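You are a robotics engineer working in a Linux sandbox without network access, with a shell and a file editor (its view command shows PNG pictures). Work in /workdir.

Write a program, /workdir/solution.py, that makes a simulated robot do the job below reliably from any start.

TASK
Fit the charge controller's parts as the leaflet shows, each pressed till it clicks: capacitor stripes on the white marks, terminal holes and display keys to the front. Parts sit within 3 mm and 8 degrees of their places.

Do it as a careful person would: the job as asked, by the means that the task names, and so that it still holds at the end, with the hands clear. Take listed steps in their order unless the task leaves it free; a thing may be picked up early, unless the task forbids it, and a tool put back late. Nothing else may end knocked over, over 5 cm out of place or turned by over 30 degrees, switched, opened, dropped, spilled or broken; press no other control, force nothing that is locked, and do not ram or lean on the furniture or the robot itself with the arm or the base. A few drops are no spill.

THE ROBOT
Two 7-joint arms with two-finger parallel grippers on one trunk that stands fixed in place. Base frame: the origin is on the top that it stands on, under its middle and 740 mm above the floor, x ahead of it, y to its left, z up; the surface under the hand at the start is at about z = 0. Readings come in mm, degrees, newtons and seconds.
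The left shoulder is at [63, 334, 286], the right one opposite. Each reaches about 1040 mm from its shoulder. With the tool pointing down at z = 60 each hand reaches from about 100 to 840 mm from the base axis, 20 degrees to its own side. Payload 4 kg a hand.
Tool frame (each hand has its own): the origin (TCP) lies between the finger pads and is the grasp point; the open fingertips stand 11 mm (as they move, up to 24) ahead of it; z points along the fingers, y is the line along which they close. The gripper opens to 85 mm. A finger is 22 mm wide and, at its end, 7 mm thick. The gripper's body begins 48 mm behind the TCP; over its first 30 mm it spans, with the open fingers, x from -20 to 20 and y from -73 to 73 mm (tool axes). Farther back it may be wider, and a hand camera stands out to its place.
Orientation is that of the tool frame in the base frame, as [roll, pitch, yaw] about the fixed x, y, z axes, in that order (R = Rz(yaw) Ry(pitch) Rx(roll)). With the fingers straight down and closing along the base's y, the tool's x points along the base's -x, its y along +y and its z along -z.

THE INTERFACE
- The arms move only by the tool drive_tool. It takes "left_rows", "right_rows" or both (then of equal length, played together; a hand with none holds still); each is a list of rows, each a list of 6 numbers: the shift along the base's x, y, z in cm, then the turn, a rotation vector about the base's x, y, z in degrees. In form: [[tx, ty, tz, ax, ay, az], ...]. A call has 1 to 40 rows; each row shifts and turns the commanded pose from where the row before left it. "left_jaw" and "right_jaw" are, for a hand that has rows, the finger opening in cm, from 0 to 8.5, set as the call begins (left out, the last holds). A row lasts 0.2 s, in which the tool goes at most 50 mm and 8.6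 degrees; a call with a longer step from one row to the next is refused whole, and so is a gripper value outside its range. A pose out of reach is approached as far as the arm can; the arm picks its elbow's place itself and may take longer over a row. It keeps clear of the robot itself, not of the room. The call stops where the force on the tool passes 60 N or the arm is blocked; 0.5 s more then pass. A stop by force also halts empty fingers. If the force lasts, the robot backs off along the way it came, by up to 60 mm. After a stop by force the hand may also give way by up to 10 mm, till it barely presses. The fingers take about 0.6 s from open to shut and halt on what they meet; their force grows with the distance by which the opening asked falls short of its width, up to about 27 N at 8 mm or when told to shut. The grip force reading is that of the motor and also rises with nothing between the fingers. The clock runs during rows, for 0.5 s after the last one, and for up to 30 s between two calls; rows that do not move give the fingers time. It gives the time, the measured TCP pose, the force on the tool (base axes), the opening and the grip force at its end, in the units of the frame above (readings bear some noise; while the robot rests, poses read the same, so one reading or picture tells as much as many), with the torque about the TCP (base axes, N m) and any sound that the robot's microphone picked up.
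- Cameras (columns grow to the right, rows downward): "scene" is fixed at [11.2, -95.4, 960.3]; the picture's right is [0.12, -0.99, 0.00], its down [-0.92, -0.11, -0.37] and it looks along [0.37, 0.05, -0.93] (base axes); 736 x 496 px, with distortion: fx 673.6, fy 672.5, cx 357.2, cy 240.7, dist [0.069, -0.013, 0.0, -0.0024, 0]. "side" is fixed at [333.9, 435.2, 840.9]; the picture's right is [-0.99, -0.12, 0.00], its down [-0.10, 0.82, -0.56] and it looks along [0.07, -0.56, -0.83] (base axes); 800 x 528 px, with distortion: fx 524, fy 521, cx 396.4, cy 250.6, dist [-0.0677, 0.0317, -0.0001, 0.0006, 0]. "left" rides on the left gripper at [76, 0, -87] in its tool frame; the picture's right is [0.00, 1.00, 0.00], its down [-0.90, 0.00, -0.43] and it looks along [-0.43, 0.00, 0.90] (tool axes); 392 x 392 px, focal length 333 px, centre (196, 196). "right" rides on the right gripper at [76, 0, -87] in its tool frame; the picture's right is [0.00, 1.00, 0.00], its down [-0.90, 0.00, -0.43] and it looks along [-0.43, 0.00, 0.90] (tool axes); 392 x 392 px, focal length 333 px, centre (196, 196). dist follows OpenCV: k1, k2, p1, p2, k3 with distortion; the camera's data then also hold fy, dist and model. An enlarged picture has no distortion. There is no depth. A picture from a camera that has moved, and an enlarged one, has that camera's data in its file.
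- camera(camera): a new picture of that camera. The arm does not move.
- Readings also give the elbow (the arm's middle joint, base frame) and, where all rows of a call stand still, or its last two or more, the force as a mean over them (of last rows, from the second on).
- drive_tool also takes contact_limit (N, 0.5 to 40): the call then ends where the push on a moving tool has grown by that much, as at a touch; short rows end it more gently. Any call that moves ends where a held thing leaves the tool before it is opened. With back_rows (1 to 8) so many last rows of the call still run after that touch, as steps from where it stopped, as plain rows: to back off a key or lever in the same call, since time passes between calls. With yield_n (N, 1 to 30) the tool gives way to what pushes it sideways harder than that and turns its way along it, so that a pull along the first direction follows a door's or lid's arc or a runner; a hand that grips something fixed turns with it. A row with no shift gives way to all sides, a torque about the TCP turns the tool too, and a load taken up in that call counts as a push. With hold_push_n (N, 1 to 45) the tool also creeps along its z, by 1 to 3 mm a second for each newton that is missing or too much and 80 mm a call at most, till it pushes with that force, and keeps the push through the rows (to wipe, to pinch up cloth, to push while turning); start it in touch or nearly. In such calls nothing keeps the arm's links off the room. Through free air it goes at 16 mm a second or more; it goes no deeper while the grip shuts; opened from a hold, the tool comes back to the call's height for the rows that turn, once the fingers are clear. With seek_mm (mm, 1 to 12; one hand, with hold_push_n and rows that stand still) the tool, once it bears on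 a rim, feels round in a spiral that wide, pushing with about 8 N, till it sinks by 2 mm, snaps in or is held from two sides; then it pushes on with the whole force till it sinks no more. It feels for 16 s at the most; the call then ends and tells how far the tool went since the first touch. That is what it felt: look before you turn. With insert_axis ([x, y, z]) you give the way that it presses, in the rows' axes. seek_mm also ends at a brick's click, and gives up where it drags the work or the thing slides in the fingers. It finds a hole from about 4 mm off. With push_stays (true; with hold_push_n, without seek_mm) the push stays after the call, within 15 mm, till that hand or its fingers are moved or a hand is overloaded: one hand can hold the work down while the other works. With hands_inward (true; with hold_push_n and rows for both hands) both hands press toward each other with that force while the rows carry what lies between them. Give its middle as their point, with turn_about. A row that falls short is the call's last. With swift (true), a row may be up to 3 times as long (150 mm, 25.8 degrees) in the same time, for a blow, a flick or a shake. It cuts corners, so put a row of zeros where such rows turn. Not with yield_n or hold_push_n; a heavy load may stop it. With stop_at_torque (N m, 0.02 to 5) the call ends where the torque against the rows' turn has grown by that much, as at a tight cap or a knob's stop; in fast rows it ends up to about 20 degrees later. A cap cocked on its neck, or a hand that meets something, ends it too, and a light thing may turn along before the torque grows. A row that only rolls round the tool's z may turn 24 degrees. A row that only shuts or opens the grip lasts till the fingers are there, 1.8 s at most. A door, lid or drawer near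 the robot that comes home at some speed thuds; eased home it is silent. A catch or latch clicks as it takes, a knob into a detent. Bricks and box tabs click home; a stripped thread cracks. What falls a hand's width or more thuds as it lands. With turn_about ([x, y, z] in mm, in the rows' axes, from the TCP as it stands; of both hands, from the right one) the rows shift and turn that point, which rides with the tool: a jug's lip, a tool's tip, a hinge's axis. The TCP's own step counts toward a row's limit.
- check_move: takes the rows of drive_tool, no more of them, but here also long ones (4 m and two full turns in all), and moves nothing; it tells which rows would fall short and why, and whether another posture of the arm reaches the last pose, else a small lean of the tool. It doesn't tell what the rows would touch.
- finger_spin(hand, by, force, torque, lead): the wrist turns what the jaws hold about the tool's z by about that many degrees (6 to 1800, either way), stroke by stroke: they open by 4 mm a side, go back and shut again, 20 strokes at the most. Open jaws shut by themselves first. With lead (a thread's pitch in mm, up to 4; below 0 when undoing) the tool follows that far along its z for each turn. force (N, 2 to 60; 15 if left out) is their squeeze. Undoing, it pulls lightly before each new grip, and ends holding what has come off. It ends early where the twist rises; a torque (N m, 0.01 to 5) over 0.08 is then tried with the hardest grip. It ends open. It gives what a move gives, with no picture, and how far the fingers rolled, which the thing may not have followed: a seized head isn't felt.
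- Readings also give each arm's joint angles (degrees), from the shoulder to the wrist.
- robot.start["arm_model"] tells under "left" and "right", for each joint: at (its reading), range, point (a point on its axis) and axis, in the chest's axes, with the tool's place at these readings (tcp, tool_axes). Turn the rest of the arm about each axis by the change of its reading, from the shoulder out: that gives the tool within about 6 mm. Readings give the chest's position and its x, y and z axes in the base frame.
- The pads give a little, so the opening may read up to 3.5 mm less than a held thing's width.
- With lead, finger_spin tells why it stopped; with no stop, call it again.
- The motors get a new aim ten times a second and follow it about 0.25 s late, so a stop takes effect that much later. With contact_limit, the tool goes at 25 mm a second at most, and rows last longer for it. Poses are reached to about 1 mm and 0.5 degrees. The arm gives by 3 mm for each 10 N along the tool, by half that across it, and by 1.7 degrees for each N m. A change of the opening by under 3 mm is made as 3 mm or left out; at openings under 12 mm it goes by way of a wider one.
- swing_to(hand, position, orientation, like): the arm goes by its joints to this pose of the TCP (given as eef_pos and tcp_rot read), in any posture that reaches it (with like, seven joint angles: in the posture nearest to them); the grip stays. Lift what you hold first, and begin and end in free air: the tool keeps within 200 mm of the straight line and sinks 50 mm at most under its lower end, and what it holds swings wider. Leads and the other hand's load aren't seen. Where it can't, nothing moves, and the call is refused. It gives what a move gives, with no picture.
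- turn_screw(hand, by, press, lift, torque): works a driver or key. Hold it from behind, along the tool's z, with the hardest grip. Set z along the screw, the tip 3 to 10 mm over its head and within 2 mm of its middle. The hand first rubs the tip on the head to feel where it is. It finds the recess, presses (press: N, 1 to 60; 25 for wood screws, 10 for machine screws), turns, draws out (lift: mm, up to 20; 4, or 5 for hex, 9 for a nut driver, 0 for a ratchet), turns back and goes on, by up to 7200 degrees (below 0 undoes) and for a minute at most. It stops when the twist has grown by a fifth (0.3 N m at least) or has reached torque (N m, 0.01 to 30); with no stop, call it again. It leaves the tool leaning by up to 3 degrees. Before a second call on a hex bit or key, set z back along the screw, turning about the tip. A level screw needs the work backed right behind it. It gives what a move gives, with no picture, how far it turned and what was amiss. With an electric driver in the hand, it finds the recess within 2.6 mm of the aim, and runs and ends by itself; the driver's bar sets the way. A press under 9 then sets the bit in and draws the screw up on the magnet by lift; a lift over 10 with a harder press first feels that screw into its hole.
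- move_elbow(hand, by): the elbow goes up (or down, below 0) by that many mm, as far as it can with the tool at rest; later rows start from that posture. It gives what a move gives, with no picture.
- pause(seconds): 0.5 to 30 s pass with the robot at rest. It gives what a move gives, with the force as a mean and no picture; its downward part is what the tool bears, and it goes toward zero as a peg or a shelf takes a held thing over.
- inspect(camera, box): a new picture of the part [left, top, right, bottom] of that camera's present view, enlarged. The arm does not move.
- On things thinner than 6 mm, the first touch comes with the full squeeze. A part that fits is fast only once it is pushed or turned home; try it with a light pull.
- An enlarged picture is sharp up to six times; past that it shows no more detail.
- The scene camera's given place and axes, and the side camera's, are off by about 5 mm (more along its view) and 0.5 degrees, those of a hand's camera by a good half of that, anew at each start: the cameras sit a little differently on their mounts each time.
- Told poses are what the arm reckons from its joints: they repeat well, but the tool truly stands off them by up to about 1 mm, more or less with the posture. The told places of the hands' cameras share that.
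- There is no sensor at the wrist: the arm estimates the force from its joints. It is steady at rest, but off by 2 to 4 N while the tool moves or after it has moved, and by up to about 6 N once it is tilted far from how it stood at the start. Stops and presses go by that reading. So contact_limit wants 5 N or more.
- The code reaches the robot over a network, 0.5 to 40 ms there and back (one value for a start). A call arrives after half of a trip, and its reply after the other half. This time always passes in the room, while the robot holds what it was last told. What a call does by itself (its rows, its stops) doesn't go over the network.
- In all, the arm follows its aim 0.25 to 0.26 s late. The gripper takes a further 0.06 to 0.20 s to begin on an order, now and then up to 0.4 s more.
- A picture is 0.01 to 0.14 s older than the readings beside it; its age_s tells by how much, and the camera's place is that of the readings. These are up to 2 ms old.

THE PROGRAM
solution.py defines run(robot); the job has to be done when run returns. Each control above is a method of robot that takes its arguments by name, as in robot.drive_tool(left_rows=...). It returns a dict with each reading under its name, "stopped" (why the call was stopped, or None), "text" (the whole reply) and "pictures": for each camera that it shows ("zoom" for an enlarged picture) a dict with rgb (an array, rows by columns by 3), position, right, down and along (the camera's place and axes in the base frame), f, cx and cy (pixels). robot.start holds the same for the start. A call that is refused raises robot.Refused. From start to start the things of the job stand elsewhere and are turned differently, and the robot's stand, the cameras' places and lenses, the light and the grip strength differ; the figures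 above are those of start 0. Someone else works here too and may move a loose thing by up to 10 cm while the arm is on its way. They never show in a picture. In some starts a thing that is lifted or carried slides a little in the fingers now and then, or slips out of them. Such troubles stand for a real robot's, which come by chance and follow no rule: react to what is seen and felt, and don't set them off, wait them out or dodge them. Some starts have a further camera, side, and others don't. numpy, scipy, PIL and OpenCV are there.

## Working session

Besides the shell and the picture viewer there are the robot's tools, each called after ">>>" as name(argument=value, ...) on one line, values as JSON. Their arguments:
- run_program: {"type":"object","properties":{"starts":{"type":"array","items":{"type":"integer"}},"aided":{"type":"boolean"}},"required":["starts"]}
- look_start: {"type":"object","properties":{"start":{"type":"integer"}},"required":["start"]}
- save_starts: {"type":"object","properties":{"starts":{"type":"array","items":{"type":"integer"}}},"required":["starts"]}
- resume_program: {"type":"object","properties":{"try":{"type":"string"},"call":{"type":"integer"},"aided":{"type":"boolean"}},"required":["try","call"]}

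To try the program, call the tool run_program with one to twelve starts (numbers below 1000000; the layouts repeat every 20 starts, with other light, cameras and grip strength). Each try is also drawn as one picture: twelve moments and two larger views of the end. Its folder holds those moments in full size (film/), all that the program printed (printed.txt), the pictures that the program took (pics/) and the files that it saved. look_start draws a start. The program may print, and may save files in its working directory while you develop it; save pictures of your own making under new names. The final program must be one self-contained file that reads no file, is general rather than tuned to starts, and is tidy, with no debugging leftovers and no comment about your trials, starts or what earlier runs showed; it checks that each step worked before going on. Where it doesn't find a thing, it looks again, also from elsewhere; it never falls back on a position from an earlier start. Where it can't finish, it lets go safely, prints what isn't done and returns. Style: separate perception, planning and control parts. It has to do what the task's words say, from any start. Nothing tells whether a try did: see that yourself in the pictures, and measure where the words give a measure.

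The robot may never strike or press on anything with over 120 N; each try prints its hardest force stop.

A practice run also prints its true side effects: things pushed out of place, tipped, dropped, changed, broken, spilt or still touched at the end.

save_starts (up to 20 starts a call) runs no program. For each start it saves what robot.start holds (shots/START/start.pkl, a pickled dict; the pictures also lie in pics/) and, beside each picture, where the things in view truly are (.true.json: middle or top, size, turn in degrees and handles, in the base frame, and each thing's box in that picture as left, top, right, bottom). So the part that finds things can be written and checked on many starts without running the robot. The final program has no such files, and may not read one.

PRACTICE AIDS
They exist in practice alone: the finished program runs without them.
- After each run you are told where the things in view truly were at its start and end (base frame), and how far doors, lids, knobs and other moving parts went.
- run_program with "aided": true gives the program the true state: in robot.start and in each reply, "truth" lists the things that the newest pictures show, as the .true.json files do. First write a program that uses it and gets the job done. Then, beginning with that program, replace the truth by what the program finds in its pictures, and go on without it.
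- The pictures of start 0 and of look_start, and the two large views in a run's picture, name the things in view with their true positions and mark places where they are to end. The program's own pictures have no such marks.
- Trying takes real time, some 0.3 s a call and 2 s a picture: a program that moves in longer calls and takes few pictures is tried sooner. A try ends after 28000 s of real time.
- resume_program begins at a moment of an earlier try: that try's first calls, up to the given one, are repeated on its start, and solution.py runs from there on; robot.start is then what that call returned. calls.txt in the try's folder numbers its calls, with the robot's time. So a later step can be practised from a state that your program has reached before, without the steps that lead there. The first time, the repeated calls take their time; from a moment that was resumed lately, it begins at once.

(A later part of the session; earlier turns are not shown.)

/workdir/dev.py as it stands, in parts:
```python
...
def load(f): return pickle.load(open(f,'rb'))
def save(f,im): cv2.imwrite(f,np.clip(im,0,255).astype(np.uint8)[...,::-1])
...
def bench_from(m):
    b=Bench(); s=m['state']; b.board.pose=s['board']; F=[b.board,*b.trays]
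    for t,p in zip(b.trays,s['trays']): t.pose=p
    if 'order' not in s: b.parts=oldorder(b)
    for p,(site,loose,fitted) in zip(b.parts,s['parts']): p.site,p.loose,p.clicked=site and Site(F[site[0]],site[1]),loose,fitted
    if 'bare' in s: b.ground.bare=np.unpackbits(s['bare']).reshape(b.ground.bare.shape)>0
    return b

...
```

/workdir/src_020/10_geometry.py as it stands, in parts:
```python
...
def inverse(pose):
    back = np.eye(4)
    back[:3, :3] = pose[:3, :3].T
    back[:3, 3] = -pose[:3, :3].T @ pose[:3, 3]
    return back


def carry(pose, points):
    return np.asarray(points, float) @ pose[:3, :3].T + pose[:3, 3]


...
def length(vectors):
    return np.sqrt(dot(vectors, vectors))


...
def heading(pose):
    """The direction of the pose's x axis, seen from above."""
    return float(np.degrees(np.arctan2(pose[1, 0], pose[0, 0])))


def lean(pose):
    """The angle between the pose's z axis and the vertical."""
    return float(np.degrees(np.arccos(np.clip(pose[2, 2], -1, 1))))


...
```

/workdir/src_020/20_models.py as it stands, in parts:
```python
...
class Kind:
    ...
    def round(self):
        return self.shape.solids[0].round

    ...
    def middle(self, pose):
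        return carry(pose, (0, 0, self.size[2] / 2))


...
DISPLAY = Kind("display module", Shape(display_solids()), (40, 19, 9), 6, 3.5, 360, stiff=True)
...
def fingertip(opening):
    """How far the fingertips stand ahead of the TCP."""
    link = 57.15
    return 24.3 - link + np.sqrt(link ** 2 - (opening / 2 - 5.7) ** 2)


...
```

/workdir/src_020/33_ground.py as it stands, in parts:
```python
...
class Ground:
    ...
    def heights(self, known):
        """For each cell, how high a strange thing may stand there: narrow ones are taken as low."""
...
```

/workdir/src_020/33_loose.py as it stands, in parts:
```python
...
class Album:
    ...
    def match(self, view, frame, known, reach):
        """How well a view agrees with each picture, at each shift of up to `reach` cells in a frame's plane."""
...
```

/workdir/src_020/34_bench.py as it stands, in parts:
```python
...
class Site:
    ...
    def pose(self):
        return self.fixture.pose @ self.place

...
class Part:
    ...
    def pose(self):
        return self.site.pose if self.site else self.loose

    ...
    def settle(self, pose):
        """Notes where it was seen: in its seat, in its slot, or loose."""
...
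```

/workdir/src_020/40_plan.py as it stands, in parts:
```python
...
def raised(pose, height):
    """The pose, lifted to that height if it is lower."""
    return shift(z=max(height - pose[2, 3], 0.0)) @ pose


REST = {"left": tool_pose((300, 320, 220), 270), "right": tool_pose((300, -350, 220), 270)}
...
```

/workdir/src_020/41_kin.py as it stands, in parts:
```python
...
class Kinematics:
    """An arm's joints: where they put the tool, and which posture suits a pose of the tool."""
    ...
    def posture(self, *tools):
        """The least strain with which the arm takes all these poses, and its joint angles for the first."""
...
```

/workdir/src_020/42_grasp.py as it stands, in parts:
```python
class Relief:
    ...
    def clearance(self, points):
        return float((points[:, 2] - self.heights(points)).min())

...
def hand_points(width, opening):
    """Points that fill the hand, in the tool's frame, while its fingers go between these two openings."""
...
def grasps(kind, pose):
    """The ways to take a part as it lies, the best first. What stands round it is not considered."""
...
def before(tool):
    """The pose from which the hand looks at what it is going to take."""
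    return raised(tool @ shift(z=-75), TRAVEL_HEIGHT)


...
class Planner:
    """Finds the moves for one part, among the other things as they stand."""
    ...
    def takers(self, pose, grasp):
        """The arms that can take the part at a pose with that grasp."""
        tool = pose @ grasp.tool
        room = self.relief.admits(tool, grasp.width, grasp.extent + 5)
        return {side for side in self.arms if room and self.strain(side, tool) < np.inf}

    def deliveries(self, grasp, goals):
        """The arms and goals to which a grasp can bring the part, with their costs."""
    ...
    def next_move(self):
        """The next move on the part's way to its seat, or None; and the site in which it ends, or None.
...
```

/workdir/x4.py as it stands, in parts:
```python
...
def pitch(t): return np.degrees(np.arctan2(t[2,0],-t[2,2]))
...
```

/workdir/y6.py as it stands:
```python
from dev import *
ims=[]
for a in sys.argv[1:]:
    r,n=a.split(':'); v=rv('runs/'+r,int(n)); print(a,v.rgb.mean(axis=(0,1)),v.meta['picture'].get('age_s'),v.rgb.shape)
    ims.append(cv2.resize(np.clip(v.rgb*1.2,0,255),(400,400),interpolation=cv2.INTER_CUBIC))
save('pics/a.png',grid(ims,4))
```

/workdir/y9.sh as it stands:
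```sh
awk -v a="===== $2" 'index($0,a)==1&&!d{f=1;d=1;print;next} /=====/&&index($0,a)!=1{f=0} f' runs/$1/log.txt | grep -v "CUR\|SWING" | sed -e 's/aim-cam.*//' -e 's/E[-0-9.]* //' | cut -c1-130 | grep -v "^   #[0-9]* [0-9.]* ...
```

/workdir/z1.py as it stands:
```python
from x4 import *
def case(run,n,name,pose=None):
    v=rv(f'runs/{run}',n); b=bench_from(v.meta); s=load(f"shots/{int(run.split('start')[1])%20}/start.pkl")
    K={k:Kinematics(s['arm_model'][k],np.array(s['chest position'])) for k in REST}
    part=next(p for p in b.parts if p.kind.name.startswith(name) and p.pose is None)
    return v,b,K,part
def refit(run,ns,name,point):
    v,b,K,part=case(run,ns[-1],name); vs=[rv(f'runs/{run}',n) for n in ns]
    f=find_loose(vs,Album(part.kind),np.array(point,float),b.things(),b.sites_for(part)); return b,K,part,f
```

View /workdir/pics/a.png

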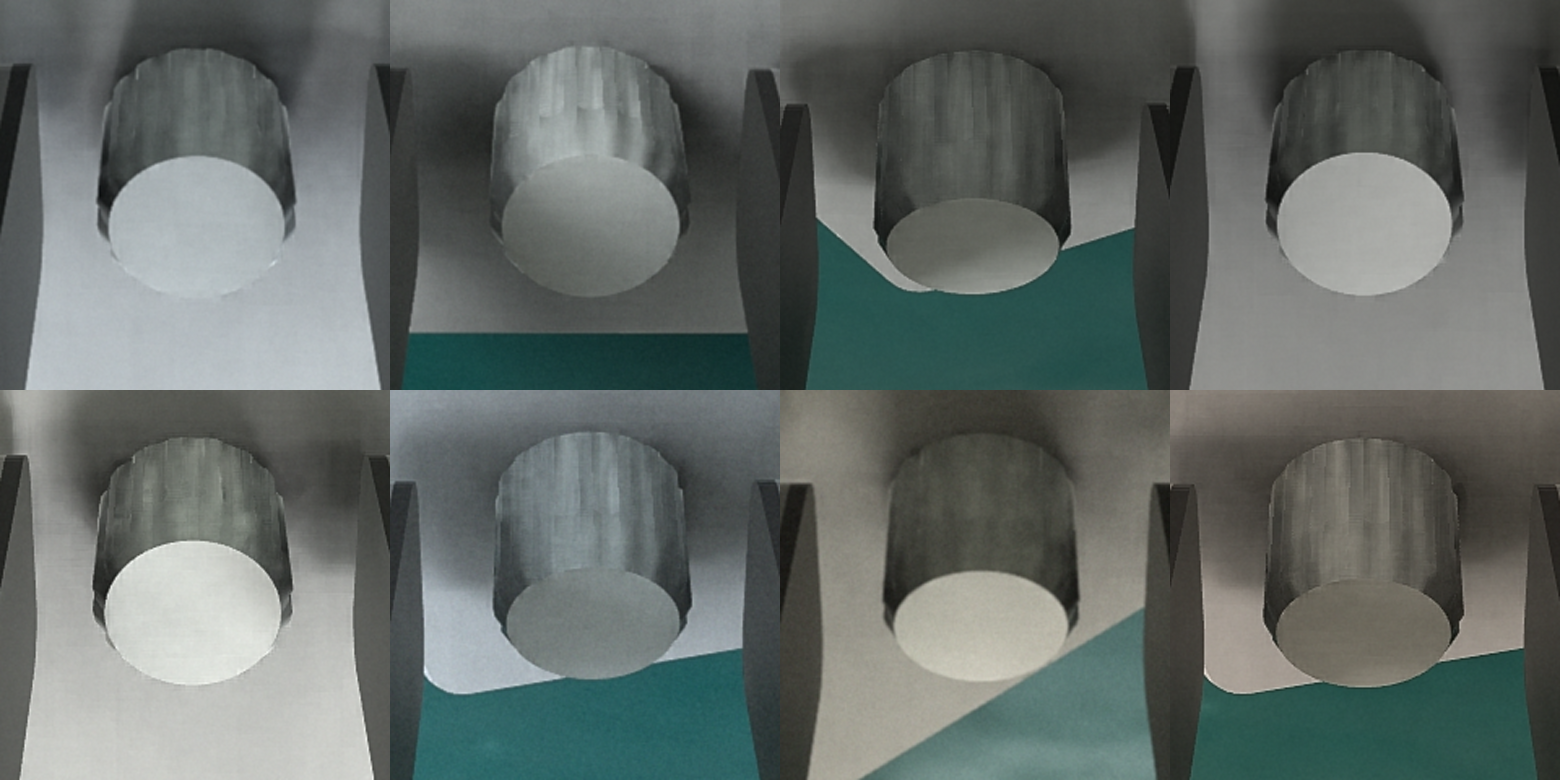

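```bash
cd /workdir && python y6.py 020_start74:57 020_start74:65 020_start73:177 020_start73:180 020_start73:182 020_start73:184 020_start69:2165 020_start69:2171 >/dev/null; bash y9.sh 020_start73 display | cut -c1-420 | tail -12
```

```text
===== display module plan board right 10.00 10.03 40.00 56.00 [ 338.07 -122.74 37.51] #113   above [ 0.14 0.63 -0.48 -0. 0. -0.01] 0.98 #116   at [-0.13 0.02 -0.44 -0. 0. 0.03] 0.96 INJECT display module [ 262.79 -361.06 40.81] TROUBLit slipped out of the fingers fixture board [-0.56 -0.63 0.51 0.03 -0.01 0.01] 0.95 fixture left tray [-0.11 0.22 0. -0. 0. -0.02] 0.81 fixture right tray [ 0.12 -0.17 0. 0.01 0. 0.05] 0
close [ 0.79 0.53 -0.7] #159   held 0.96 0.96 0.98 0.95 [-0.01 -0.3 -0.27 -1.41 0.26 -0.06] hand [-0.01 -0.06 -0.6 -0. 0.02 -0.04] 0.96 touch [ 0.2 1.02 5.15] TROUBLit slipped out of the fingers fixture board [-0.75 -0.72 0.67 0. 0.01 -0.01] 0.90 fixture left tray [-0.08 -0.16 -0. 0. 0. -0.03] 0.81 fixture right tray [-0.1 0.01 -0.01 -0. 0. -0.01] 0.89 sighting [ 354.48 -120.32 39.06] #177   #180   #182   #184   loos
```

View /workdir/pics/a.png

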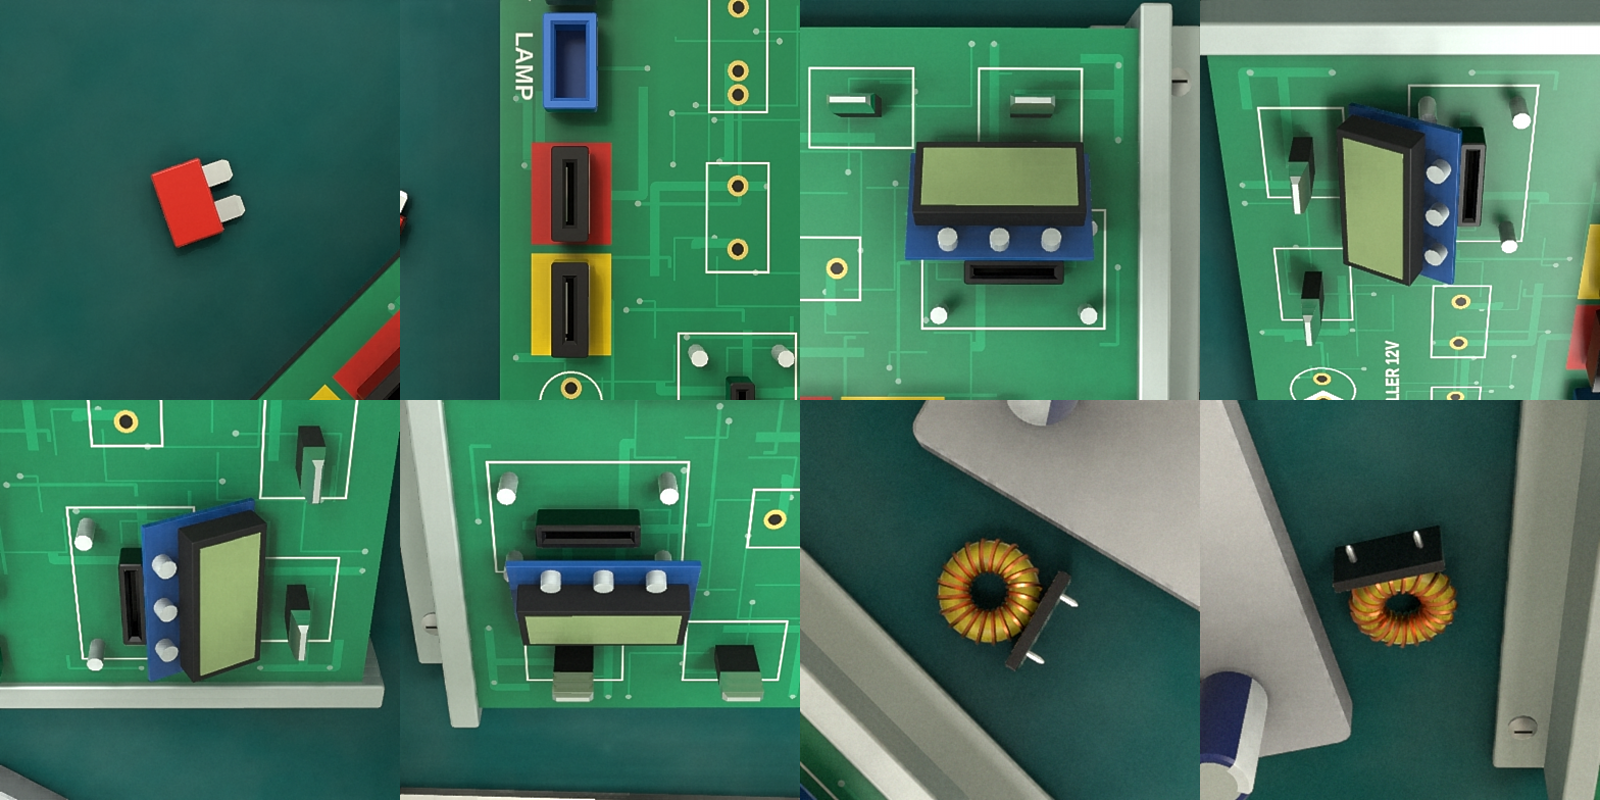

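```bash
cd /workdir && grep -n "#15[0-9] \|#16[0-5] " runs/020_start73/log.txt | cut -c1-200; cat > z2.py <<'E'
from z1 import *
for run,ns,name,pt in (('020_start73',(177,180,182,184),'display',(354,-120,39)),('020_start69',(2165,2167,2169,2171),'ring',(344,-201,6))):
    b,K,part,f=refit(run,ns,name,pt); print(run,f.support,part.kind.middle(f.pose),lean(f.pose),heading(f.pose))
    pickle.dump(f.pose,open(f'pose_{run}.pkl','wb'))
    part.settle(f.pose); P=Planner(b,part,K); W=grasps(part.kind,part.pose)
    cl=np.array([P.relief.clearance(carry(part.pose@w.tool,hand_points(round(w.width),round(w.extent+5)))) for w in W])
    print(len(W),(cl>0.3).sum(),np.sort(cl)[-5:],sum(bool(P.takers(part.pose,w)) for w in W if 1))
    for i in np.argsort(-cl)[:3]:
        w=W[i]; t=part.pose@w.tool; pts=carry(t,hand_points(round(w.width),round(w.extent+5))); j=(pts[:,2]-P.relief.heights(pts)).argmin()
        print(w.width,w.extent,pitch(t),pts[j],P.relief.heights(pts)[j],hand_points(round(w.width),round(w.extent+5))[j])
E
OMP_NUM_THREADS=1 python z2.py
```

```text
217:   #150 301.6 r [262.2, -362.8, 40.5] [-179.8, -10.2, 140.6] F[-0.2, -1.7, 0.3] op 56.0/0.1 E-177.0 {'contact_limit': 8}  
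218:   #151 inspect right aim-cam [-0.32 -0.21  0.03  0.02  0.1   0.01] bias [ 0.66  0.44 -1.27]
220:   #152 303.3 r [262.4, -362.6, 40.5] [-179.9, -10.2, 141.0] F[-0.5, -1.5, 0.4] op 40.0/42.6 E-176.9 {'right_jaw': 0.0}  
221:   #153 304.6 r [262.2, -362.3, 50.1] [-179.8, -10.2, 141.0] F[-0.9, -1.5, -0.5] op 40.0/42.7 E-174.0   
222:   #154 305.8 r [262.2, -362.3, 126.0] [-179.9, -10.2, 141.0] F[-0.3, -0.9, 0.1] op 40.0/42.9 E-159.0   
224:   #155 313.8 r [301.5, -293.7, 141.0] [172.8, 18.6, -20.1] F[0.2, -2.3, -0.4] op 40.0/42.7 E-216.8 SWING to [ 301.5 -293.7  141.2] like [ 39.  31.  45. 123. -23.  56.   3.] got [ 40.  26.  45. 12
225:   #156 322.3 r [354.6, -123.0, 125.9] [180.0, -9.9, 179.8] F[1.3, -2.0, -0.8] op 40.0/43.1 E-245.9 SWING to [ 355.  -122.7  126.2] like [ 31.  28.  -0. 109.  -7.  52. 153.] got [ 28.  27.  -4. 11
226:   #157 323.6 r [355.0, -123.1, 82.9] [180.0, -9.8, 179.8] F[0.3, -1.1, -0.1] op 40.0/43.0 E-229.1   
227:   #158 camera right aim-cam [-0.35 -0.02 -0.13 -0.09  0.05 -0.  ] bias [ 0.64  0.53 -1.25]
230:   #159 inspect right aim-cam [-0.02  0.11  0.09 -0.01 -0.01 -0.  ] bias [ 0.54  0.54 -1.27]
233:   #160 325.4 r [355.8, -123.1, 74.7] [-179.9, -9.8, 179.8] F[-0.3, -0.6, -0.2] op 40.0/42.6 E-227.0   
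234:   #161 327.0 r [356.6, -123.7, 71.9] [-179.9, -9.8, 179.8] F[1.3, -0.8, 1.6] op 40.0/43.1 E-225.9 {'contact_limit': 6} stopped in row 5 (right hand): the force on the tool changed by as much as w
236:   #162 328.5 r [359.5, -125.7, 71.7] [-179.7, -9.9, -179.9] F[6.3, -7.3, 11.3] op 0.0/32.7 E-226.9 {'hold_push_n': 10}  
238:   #163 330.3 r [355.5, -123.6, 119.7] [179.8, -10.1, -179.8] F[0.7, -2.3, 0.6] op 0.0/33.3 E-246.0  stopped in row 3 (right hand): the held thing left the tool; the commanded pose is now the meas
239:   #164 342.9 r [299.4, -350.1, 221.0] [180.0, 0.2, -90.1] F[0.5, -0.9, -0.6] op 0.0/33.4 E-337.0 SWING to [ 299.5 -350.5  221.3] like [ -3.  -3.  -0. 127.   0.  56. -87.] got [  4.  -3.   9. 127.
240:   #165 347.0 l [314.2, 129.6, 240.9] [-172.0, -5.9, -67.8] F[0.7, 0.9, -1.0] op 85.2/0.1 E330.9 SWING to [314.7 130.1 241. ] like [ 43.   1.  -0. 120.   6.  50.  20.] got [ 29.   1. -14. 120.   6
020_start73 0.8305447130102317 [ 355.67 -119.86   39.49] 26.851499634849983 -89.96289749022357
2984 0 [-0.77 -0.77 -0.77 -0.77 -0.77] 0
39.99999999999997 44.10699966738334 30.00000000000001 [ 355.17 -151.36   40.24] 41.00753 [-11.    31.5   22.48]
39.99999999999997 44.10699966738334 30.00000000000001 [ 350.67 -151.37   40.24] 41.00753 [-11.    31.5   22.48]
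39.99999999999997 44.10699966738334 30.00000000000001 [ 349.17 -151.37   40.24] 41.00753 [-11.    31.5   22.48]
020_start69 0.57030580241301 [ 344.28 -201.51    5.37] 93.88779161549941 -75.32165822000842
1872 0 [-1.72 -1.72 -1.72 -1.72 -1.72] 0
26.0 26.201440560653197 -9.194073915296641e-17 [ 329.18 -228.73   10.33] 12.046537 [-11.    22.5   23.83]
26.0 26.201440560653197 -9.194073915296641e-17 [ 334.98 -227.21   10.33] 12.046537 [-11.    22.5   23.83]
26.0 26.201440560653197 -9.194073915296641e-17 [ 327.73 -229.11   10.33] 12.046537 [-11.    22.5   23.83]
```

```bash
cd /workdir && cat > z3.py <<'E'
from z1 import *
v=rv('runs/020_start73',113); b=bench_from(v.meta); s=load("shots/13/start.pkl")
K={k:Kinematics(s['arm_model'][k],np.array(s['chest position'])) for k in REST}
part=next(p for p in b.parts if p.kind is DISPLAY); part.site=part.slot
P=Planner(b,part,K); W=grasps(part.kind,part.pose)
for w in W[:400:12]:
    tip=carry(w.tool,(0,0,fingertip(w.width))); t=part.seat.pose@inverse(w.held); pts=carry(t,hand_points(round(w.width),round(w.width+5))); j=(pts[:,2]-P.relief.heights(pts)).argmin()
    print(f'{w.cost:.1f}',w.firm,tip,f'{pitch(part.pose@w.tool):.0f}',P.takers(part.pose,w),[(a,round(c,1)) for a,_,c in P.deliveries(w,[part.seat.pose])],f'{P.relief.clearance(pts):.1f}',carry(inverse(b.board.pose),pts[j]))
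plan,_=P.next_move(); print(carry(plan.grasp.tool,(0,0,fingertip(40))),plan.cost)
E
OMP_NUM_THREADS=1 python z3.py; grep -h -A12 "===== display" runs/019*/log.txt | grep "contact_limit': 8" | cut -c1-70 | head -0; for r in runs/019*; do awk '/===== display/{f=1} f&&/^touch/{print p; exit} {p=$0}' $r/log.txt | cut -c1-70; done
```

```text
3.0 True [-0.  -1.5  3.5] -0 set() [('left', np.float64(0.2)), ('right', np.float64(0.1))] 0.5 [94.2  9.5 11.5]
3.9 True [-0.   1.5  3.5] -0 set() [('left', np.float64(0.2)), ('right', np.float64(0.1))] 0.5 [94.2 12.5 11.5]
4.2 True [ 0.   -0.    5.41] 10 set() [('left', np.float64(0.7)), ('right', np.float64(0.7))] 0.5 [ 94.2  -10.83  11.5 ]
4.6 True [-0.    4.5   4.46] -5 set() [('left', np.float64(1.0)), ('right', np.float64(1.3))] 0.5 [94.2  -6.46 11.5 ]
5.3 True [-0.    1.5   4.46] -5 set() [('left', np.float64(0.3)), ('right', np.float64(0.1))] 0.5 [94.2  12.46 11.5 ]
5.8 True [0.   6.   5.41] -10 set() [('left', np.float64(1.1)), ('right', np.float64(1.4))] 0.5 [94.2  -4.83 11.5 ]
6.4 True [0.   1.5  6.35] 15 set() [('left', np.float64(1.1)), ('right', np.float64(1.3))] 0.5 [94.2  -9.13 11.5 ]
6.7 True [ 0.  -0.   5.5] -0 set() [('left', np.float64(0.2)), ('right', np.float64(0.1))] 2.5 [94.2 11.  13.5]
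7.2 True [0.   3.   6.46] -5 set() [('left', np.float64(1.0)), ('right', np.float64(1.3))] 2.5 [94.2  -7.96 13.5 ]
7.6 True [ 0.   -0.    6.35] -15 set() [('left', np.float64(1.3)), ('right', np.float64(1.5))] 0.5 [ 94.2  -10.63  11.5 ]
7.9 True [0.   7.5  5.41] 10 set() [('left', np.float64(0.6)), ('right', np.float64(0.6))] 0.5 [94.2  -3.33 11.5 ]
8.4 True [ 0.   -3.    6.46] -5 set() [('left', np.float64(0.3)), ('right', np.float64(0.1))] 2.5 [94.2   7.96 13.5 ]
8.9 True [ 0.   -4.5   6.46] -5 set() [('left', np.float64(0.3)), ('right', np.float64(0.1))] 2.5 [94.2   6.46 13.5 ]
9.2 True [ 0.   -1.5   6.35] -15 {'right'} [] -381.2 [ 88.7  127.31  89.39]
9.5 True [ 0.   -9.    5.41] -10 set() [('left', np.float64(0.4)), ('right', np.float64(0.3))] 0.5 [94.2   1.83 11.5 ]
10.0 True [0.   1.5  6.46] 5 set() [('left', np.float64(1.2)), ('right', np.float64(1.6))] 2.5 [94.2  12.46 13.5 ]
10.6 True [-0.    9.    4.46] 5 set() [('left', np.float64(0.4)), ('right', np.float64(0.2))] 0.5 [94.2  -1.96 11.5 ]
10.8 True [0.   3.   7.41] 10 set() [('left', np.float64(0.7)), ('right', np.float64(0.7))] 2.5 [94.2  -7.83 13.5 ]
11.4 True [ 0.   -3.    7.26] -20 {'right'} [] -399.6 [ 88.7  129.01  70.96]
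11.7 True [ 0.   -7.5   6.46] -5 set() [('left', np.float64(0.3)), ('right', np.float64(0.1))] 2.5 [94.2   3.46 13.5 ]
12.1 True [ 0.   -9.    7.26] -20 {'right'} [] -383.9 [ 88.7  128.7   86.62]
12.4 False [0.   1.5  7.41] -10 set() [('left', np.float64(1.1)), ('right', np.float64(1.3))] 2.5 [94.2  -9.33 13.5 ]
12.9 True [ 0.   -7.5   8.15] 25 {'right'} [] -269.5 [110.7  129.47 201.07]
13.6 True [0.   9.   8.15] 25 set() [('left', np.float64(2.5)), ('right', np.float64(2.8))] 0.5 [94.2  -0.97 11.5 ]
14.0 True [-0.    9.    4.46] -5 set() [] -320.3 [ 88.7  126.45 150.23]
14.5 True [ 0.   10.5   7.26] 20 set() [('left', np.float64(1.7)), ('right', np.float64(1.8))] 0.5 [94.2   0.16 11.5 ]
14.7 True [-0.  10.5  3.5] -0 set() [('left', np.float64(0.2)), ('right', np.float64(0.1))] 0.4 [94.2 21.5 11.5]
15.2 True [ -0.   -12.     4.46] 5 set() [('left', np.float64(1.2)), ('right', np.float64(1.6))] 0.5 [94.2  -1.04 11.5 ]
15.4 False [ 0.   -6.    8.35] -15 {'right'} [] -363.1 [ 88.7  127.12 107.49]
15.7 False [ 0.   -7.5   6.46] -5 set() [('left', np.float64(1.0)), ('right', np.float64(1.3))] 2.5 [ 94.2  -18.46  13.5 ]
16.0 True [ 0.   10.5   8.15] 25 set() [('left', np.float64(2.5)), ('right', np.float64(2.8))] 0.5 [94.2   0.53 11.5 ]
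16.5 False [ 0.  -3.   7.5] 0 set() [('left', np.float64(1.0)), ('right', np.float64(1.4))] 4.5 [94.2  8.  15.5]
16.9 False [ 0.   -9.    5.41] -10 set() [('left', np.float64(1.1)), ('right', np.float64(1.3))] 0.5 [ 94.2  -19.83  11.5 ]
17.4 True [-0.   12.    4.46] -5 set() [('left', np.float64(1.0)), ('right', np.float64(1.3))] 0.5 [94.2   1.04 11.5 ]
[ 0.   13.5   5.41] 39.04340187184759
   #112 213.6 r [335.3, -123.0, 69.7] [179.9, 0.0, -0.1] F[1.3, 0.2, 2
   #207 363.2 r [335.2, -123.1, 70.4] [180.0, 0.3, 0.0] F[0.0, -0.3, 2
   #156 264.7 r [335.5, -123.2, 70.4] [-180.0, 0.1, -0.2] F[1.1, -0.8,
   #119 238.6 r [332.2, -122.9, 71.0] [179.9, -10.1, 179.8] F[-2.4, -0
   #120 222.8 r [335.0, -122.9, 70.4] [-179.8, 0.0, 0.3] F[0.1, -0.3, 
   #113 214.2 r [336.0, -122.8, 70.5] [-179.8, 0.4, 0.3] F[1.0, -1.6, 
   #111 206.7 r [337.6, -123.3, 70.6] [-179.8, 5.1, 0.3] F[-0.6, -0.1,
   #111 207.8 r [337.8, -122.7, 70.9] [-179.7, 5.2, -0.2] F[-0.8, -0.6
   #125 220.7 r [337.3, -123.4, 71.5] [179.9, 4.8, 0.2] F[-0.8, -1.9, 
```

```bash
cd /workdir && cat >> z3.py <<'E'
for w in W[:6]:
    t=part.pose@w.tool; pts=carry(t,hand_points(round(w.width),round(w.extent+5))); j=(pts[:,2]-P.relief.heights(pts)).argmin()
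    print(P.relief.clearance(pts),pts[j],[K[s].posture(before(t),raised(t,125),t)[0] for s in K],heading(t),t[:3,3])
c=P.relief.cells; im=np.dstack([np.clip(c*4,0,255),np.clip(c*2,0,255),np.clip(c*.5,0,255)])[200:1400,100:800].transpose(1,0,2)[::-1,::-1]
sc=cv2.imread('runs/020_start73/pics/000_scene.png')[...,::-1]
save('pics/a.png',np.hstack([cv2.resize(im,(850,496),interpolation=cv2.INTER_AREA),cv2.resize(sc,(736,496))]))
E
OMP_NUM_THREADS=1 python z3.py | tail -6
```

```text
3.4946936517981406 [ 255.66 -322.01   15.48] [inf, inf] -39.21911233147786 [ 247.9  -348.91   37.96]
3.4946936517981406 [ 258.67 -320.75   15.48] [inf, inf] -39.21911233147785 [ 247.54 -348.62   38.83]
3.4946936517981406 [ 244.94 -372.31   15.48] [inf, inf] 140.78088766852215 [ 249.06 -349.86   37.96]
3.4946936517981406 [ 243.77 -371.36   15.48] [inf, inf] 140.78088766852215 [ 247.9  -348.91   37.96]
3.4946936517981335 [ 242.61 -370.41   15.48] [inf, inf] 140.78088766852215 [ 246.74 -347.96   37.96]
3.4946936517981406 [ 227.92 -358.43   15.48] [inf, inf] 140.78088766852215 [ 247.54 -348.62   38.83]
```

View /workdir/pics/a.png

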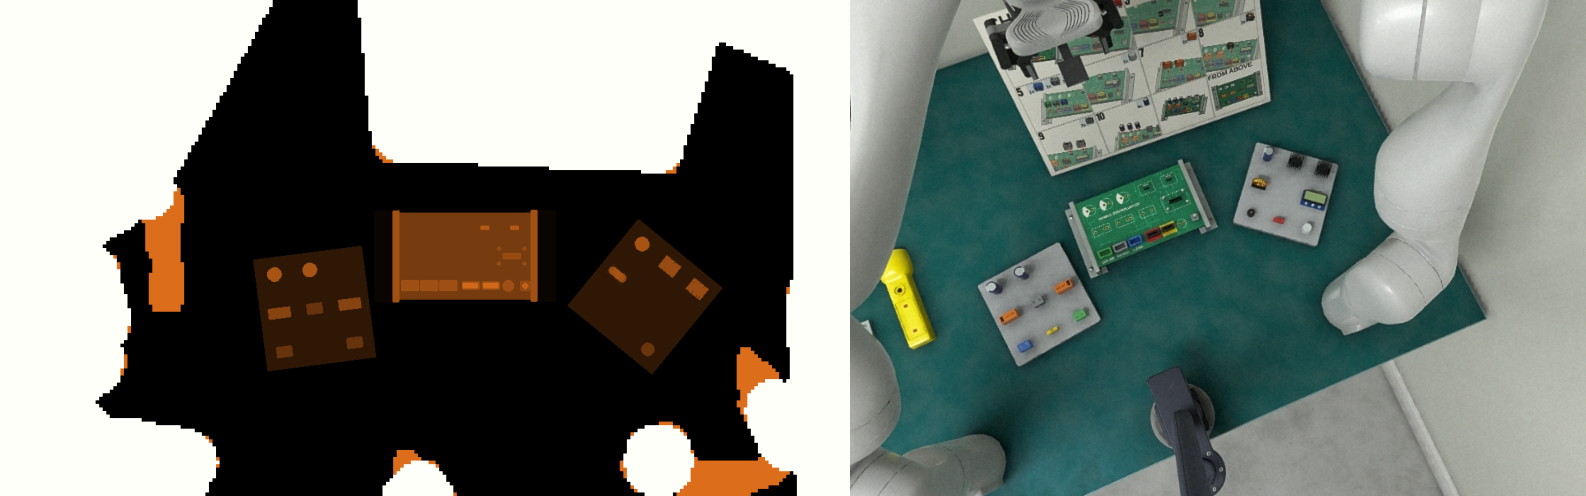

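```bash
cd /workdir && python - <<'E'
import json,glob
for f in sorted(glob.glob('shots/13/**/*.true.json',recursive=True))[:4]:
    d=json.load(open(f)); print(f,[t.get('name') for t in (d if isinstance(d,list) else d.get('things',[]))][:30])
E
ls shots/*/pics/*side.png | head -20; python - <<'E'
import cv2,glob,numpy as np
fs=sorted(glob.glob('/workdir/shots/*/pics/*side.png'))[:4]
cv2.imwrite('/workdir/pics/a.png',np.vstack([np.hstack([cv2.resize(cv2.imread(f),(760,500)) for f in fs[i:i+2]]) for i in (0,2)]))
E
```

```text
shots/13/pics/000_left.true.json ['red fuse', 'yellow fuse', 'buzzer', 'display module', 'green terminal block', 'grey terminal block', 'blue terminal block', 'menu knob', 'relay', 'relay', 'ring choke', 'heat sink', 'heat sink', 'capacitor', 'capacitor', 'capacitor']
shots/13/pics/000_right.true.json ['red fuse', 'yellow fuse', 'buzzer', 'display module', 'green terminal block', 'grey terminal block', 'blue terminal block', 'menu knob', 'relay', 'relay', 'ring choke', 'heat sink', 'heat sink', 'capacitor', 'capacitor', 'capacitor']
shots/13/pics/000_scene.true.json ['red fuse', 'yellow fuse', 'buzzer', 'display module', 'green terminal block', 'grey terminal block', 'blue terminal block', 'menu knob', 'relay', 'relay', 'ring choke', 'heat sink', 'heat sink', 'capacitor', 'capacitor', 'capacitor']
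shots/13/pics/000_side.true.json ['red fuse', 'yellow fuse', 'buzzer', 'display module', 'green terminal block', 'grey terminal block', 'blue terminal block', 'menu knob', 'relay', 'relay', 'ring choke', 'heat sink', 'heat sink', 'capacitor', 'capacitor', 'capacitor']
shots/0/pics/000_side.png
shots/1/pics/000_side.png
shots/10/pics/000_side.png
shots/11/pics/000_side.png
shots/12/pics/000_side.png
shots/13/pics/000_side.png
shots/14/pics/000_side.png
shots/15/pics/000_side.png
shots/16/pics/000_side.png
shots/17/pics/000_side.png
shots/18/pics/000_side.png
shots/19/pics/000_side.png
shots/2/pics/000_side.png
shots/3/pics/000_side.png
shots/4/pics/000_side.png
shots/5/pics/000_side.png
shots/6/pics/000_side.png
shots/7/pics/000_side.png
shots/8/pics/000_side.png
shots/9/pics/000_side.png
```

View /workdir/pics/a.png

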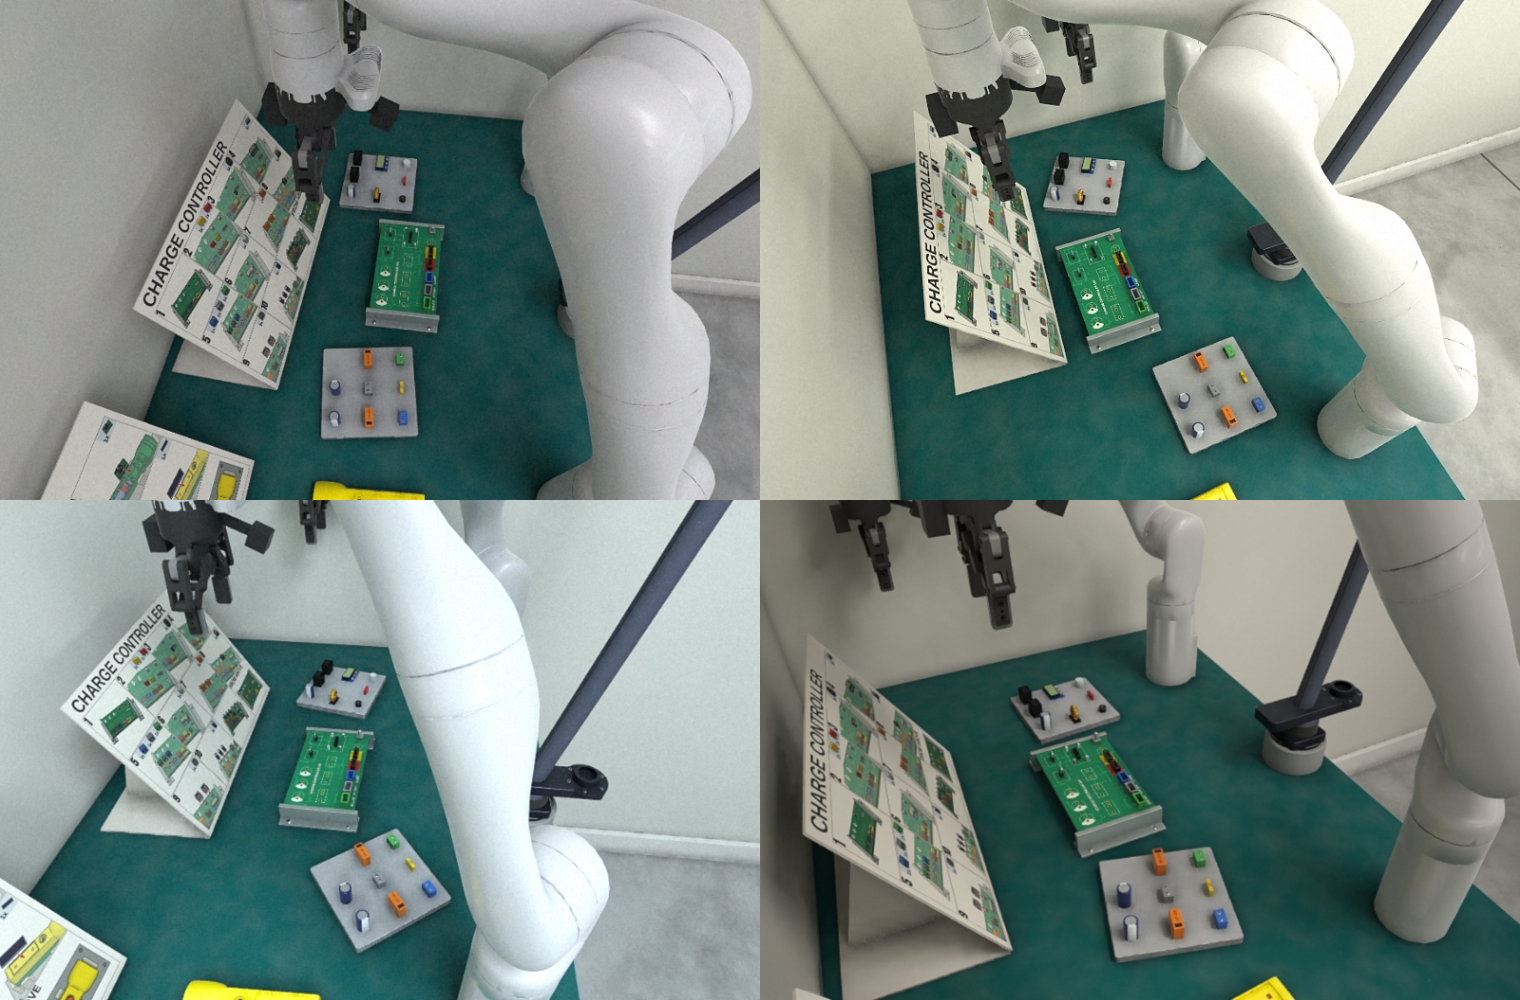

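```bash
cd /workdir && cat > z4.py <<'E'
from dev import *
import re
rows=[]
for r in sys.argv[1:]:
  for run in sorted(glob.glob(f'runs/{r}_*')):
    name=None; last=None; seen=set()
    for l in open(run+'/log.txt'):
        if l.startswith('====='): name=l[6:].strip()
        m=re.match(r'\s+#(\d+) inspect',l)
        if m: last=int(m.group(1))
        if l.startswith('loose'):
            v=[float(x) for x in re.findall(r'-?\d+\.?\d*',l)]
            if len(v)<10: continue
            key=(name,tuple(np.round(np.array(v[:3])/6)))
            if key in seen: continue
            seen.add(key)
            T=load(f'{run}/v{last:03d}.pkl')['truth'] or []
            d=min([length(np.array(t.get('middle') or t.get('top'))-v[:3]) for t in T if t['name']==name]+[99])
            rows.append((run[5:],name[:6],d,*v))
for good in (1,0):
    R=[r for r in rows if (r[2]<7)==good]; print('TRUE' if good else 'FALSE',len(R))
    for r in sorted(R,key=lambda r:r[8] if good else -r[8])[:14 if good else 16]: print(r[0],r[1],f'd{r[2]:.0f}',np.round(r[3:6]),f'lean{r[6]:.0f}',np.array(r[8:]))
E
python z4.py 019 020; cat y1.py
```

```text
from u2 import *
from multiprocessing import Pool
POSES=load('poses016.pkl'); N=[]
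def note(*a): N[:]=a
import dev; dev.note=note
def put(p,pose): p.site,p.loose=None,pose
def bench_at(i,v):
    b=bench_from(v.meta)
    for j in range(i):
        if CASES[j]['run']==CASES[i]['run'] and POSES[j] is not None: put(b.parts[CASES[j]['part']],POSES[j])
    return b
def one(i):
    d=CASES[i]; kind=d['kind']
    if not d['close'] or POSES[i] is None: return None
    v=rv(d['run'],d['over'][0]); b=bench_at(i,v); c=centre(kind,POSES[i]); A=Album(kind); part=b.parts[d['part']]
    S=sightings(v,A,b,(gripper_shape(v.meta['opening']),v.tool),d['at'])
    ok=[length(np.cross(p-c,unit(c-v.eye)))<13 for p in S]; r=ok.index(True) if any(ok) else -1
    views=[rv(d['run'],n) for n in d['close']]; p=find_loose(views,A,S[r] if r>=0 else c,b.things(),part.seat.turns(kind.period)+b.vacancies(kind))
    f=lambda:'%2.0f %2.0f %2.0f %2.0f %2.0f'%tuple(100*x for x in N[4:9])
    e='NONE' if p is None else min(length(carry(p.pose,kind.shape.corners)-carry(POSES[i]@turn(z=a),kind.shape.corners)).max() for a in range(0,360,kind.period if kind is not KNOB else 5))
    out=f"{i} {kind.name[:6]} r{r} {e if p is None else round(e,1)} {f()}"
    put(part,POSES[i]); rng=np.random.default_rng(i); a=rng.uniform(0,7)
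    k2=[GREY_BLOCK,KNOB,BUZZER,HEAT_SINK,YELLOW_FUSE,RED_FUSE][i%6]
    p=find_loose(views,Album(k2),c+(0,0,5),b.things(),[])
    return out+(f' | {k2.name[:5]} {f()}' if p is not None else '')
if __name__=='__main__':
    cv2.setNumThreads(1)
    ids=list(map(int,sys.argv[1:])) or range(96)
    with Pool(2) as P: R=[r for r in P.map(one,ids,1) if r]
    for k,r in enumerate(R): print(f'{r:56}',end='\n' if k%3==2 else '')Traceback (most recent call last):
  File "/workdir/z4.py", line 18, in <module>
    d=min([length(np.array(t.get('middle') or t.get('top'))-v[:3]) for t in T if t['name']==name]+[99])
                  ~~~~~~~~~~~~~~~~~~~~~~~~~~~~~~~~~~~~~~~~~^~~~~~
TypeError: unsupported operand type(s) for -: 'NoneType' and 'float'
```

```bash
cd /workdir && python -c "
from dev import *
print(load('runs/020_start73/v184.pkl')['truth'][:2])"; cat w2.py
```

```text
[{'name': 'red fuse', 'centre': [295.0, -65.0, 43.0], 'size': [19.0, 5.0, 19.0], 'yaw': -90.0, 'tilt': 0, 'foot_top_z': [33.0, 52.0]}, {'name': 'yellow fuse', 'centre': [295.0, -94.0, 43.0], 'size': [19.0, 5.0, 19.0], 'yaw': -90.0, 'tilt': 0, 'foot_top_z': [33.0, 52.0]}]
exec(open('dev.py').read())
run=sys.argv[1]; name=sys.argv[2]; ims=[]
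for n in map(int,sys.argv[3:]):
    v=rv(run,n); t=v.meta['truth']
    if isinstance(t,dict): t=sum([x for x in t.values() if isinstance(x,list)],[])
    print(n,v.tool[:3,3],[{k:e[k] for k in e if k not in('name','box','size')} for e in t if name in e['name'] and length(np.array(e['centre'])-v.tool[:3,3])<60])
    ims.append(cv2.resize(np.clip(v.rgb*1.2,0,255),(520,520),interpolation=cv2.INTER_CUBIC))
save('pics/a.png',grid(ims,3))
```

```bash
cd /workdir && sed -i "s/t.get('middle') or t.get('top')/t['centre']/" z4.py && python z4.py 019 020
```

```text
TRUE 53
020_start69 ring c d3 [ 344. -202.    4.] lean94 [0.51 0.94 0.79 0.46 0.04]
020_start69 displa d4 [ 359. -251.   25.] lean91 [0.6  0.88 0.72 0.51 0.27]
020_start77 yellow d3 [398. 172.  14.] lean93 [0.6  0.96 0.78 0.58 0.2 ]
020_start70 capaci d1 [327.  91.   9.] lean90 [0.62 1.   0.85 0.72 0.11]
020_start68 grey t d3 [367. -79.  44.] lean25 [0.65 0.97 0.67 0.87 0.13]
020_start69 displa d4 [155.  63.  13.] lean97 [0.66 1.   0.74 0.58 0.1 ]
020_start69 red fu d3 [ 123. -113.    3.] lean90 [0.68 1.   0.83 0.57 0.02]
020_start72 heat s d1 [420. -20.  12.] lean90 [0.68 0.92 0.36 0.78 0.08]
020_start70 capaci d3 [ 189. -147.    8.] lean90 [0.69 1.   0.93 0.72 0.09]
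020_start77 yellow d3 [357. 185.  15.] lean92 [0.69 1.   0.93 0.73 0.16]
020_start69 red fu d4 [263. -50.   2.] lean91 [0.7  0.84 0.91 0.62 0.02]
020_start69 red fu d4 [ 122. -148.    3.] lean90 [0.7  1.   0.83 0.56 0.02]
020_start69 relay d2 [325. -17.  36.] lean90 [0.71 0.93 0.79 0.63 0.02]
020_start72 heat s d2 [ 431. -171.   12.] lean180 [0.71 1.   0.64 0.56 0.12]
FALSE 133
020_start76 red fu d99 [288. -58.  21.] lean39 [0.82 0.05 0.   0.   0.  ]
020_start76 red fu d99 [290. -57.  21.] lean44 [0.75 0.03 0.   0.   0.  ]
020_start71 red fu d99 [303. -64.  27.] lean44 [ 0.71  0.46 -0.02  0.53  0.27]
020_start71 red fu d99 [ 536. -201.   26.] lean28 [0.7  1.   0.12 0.14 0.03]
020_start76 red fu d99 [298. -65.  24.] lean33 [ 0.7   0.06 -0.03  0.1   0.07]
020_start71 red fu d99 [ 536. -201.   27.] lean28 [0.68 1.   0.11 0.15 0.03]
020_start71 red fu d99 [303. -64.  27.] lean47 [ 0.67  0.5  -0.06  0.49  0.31]
020_start71 red fu d99 [ 536. -201.   28.] lean29 [0.66 1.   0.08 0.14 0.03]
020_start74 red fu d70 [303. -69.  26.] lean139 [0.64 0.53 0.18 0.42 0.43]
020_start76 red fu d99 [289. -69.  21.] lean86 [ 0.64  0.04 -0.02  0.54  0.54]
020_start76 red fu d99 [303. -65.  27.] lean133 [0.6  0.57 0.12 0.4  0.26]
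020_start76 red fu d99 [294. -68.  24.] lean53 [0.6  0.07 0.04 0.1  0.08]
020_start76 red fu d99 [297. -59.  25.] lean37 [0.58 0.1  0.12 0.12 0.06]
020_start71 red fu d99 [303. -62.  29.] lean129 [ 0.57  0.66 -0.02  0.41  0.3 ]
020_start76 red fu d99 [288. -58.  17.] lean142 [0.57 0.01 0.   0.   0.  ]
020_start76 red fu d99 [303. -65.  33.] lean142 [0.56 0.87 0.09 0.36 0.3 ]
```

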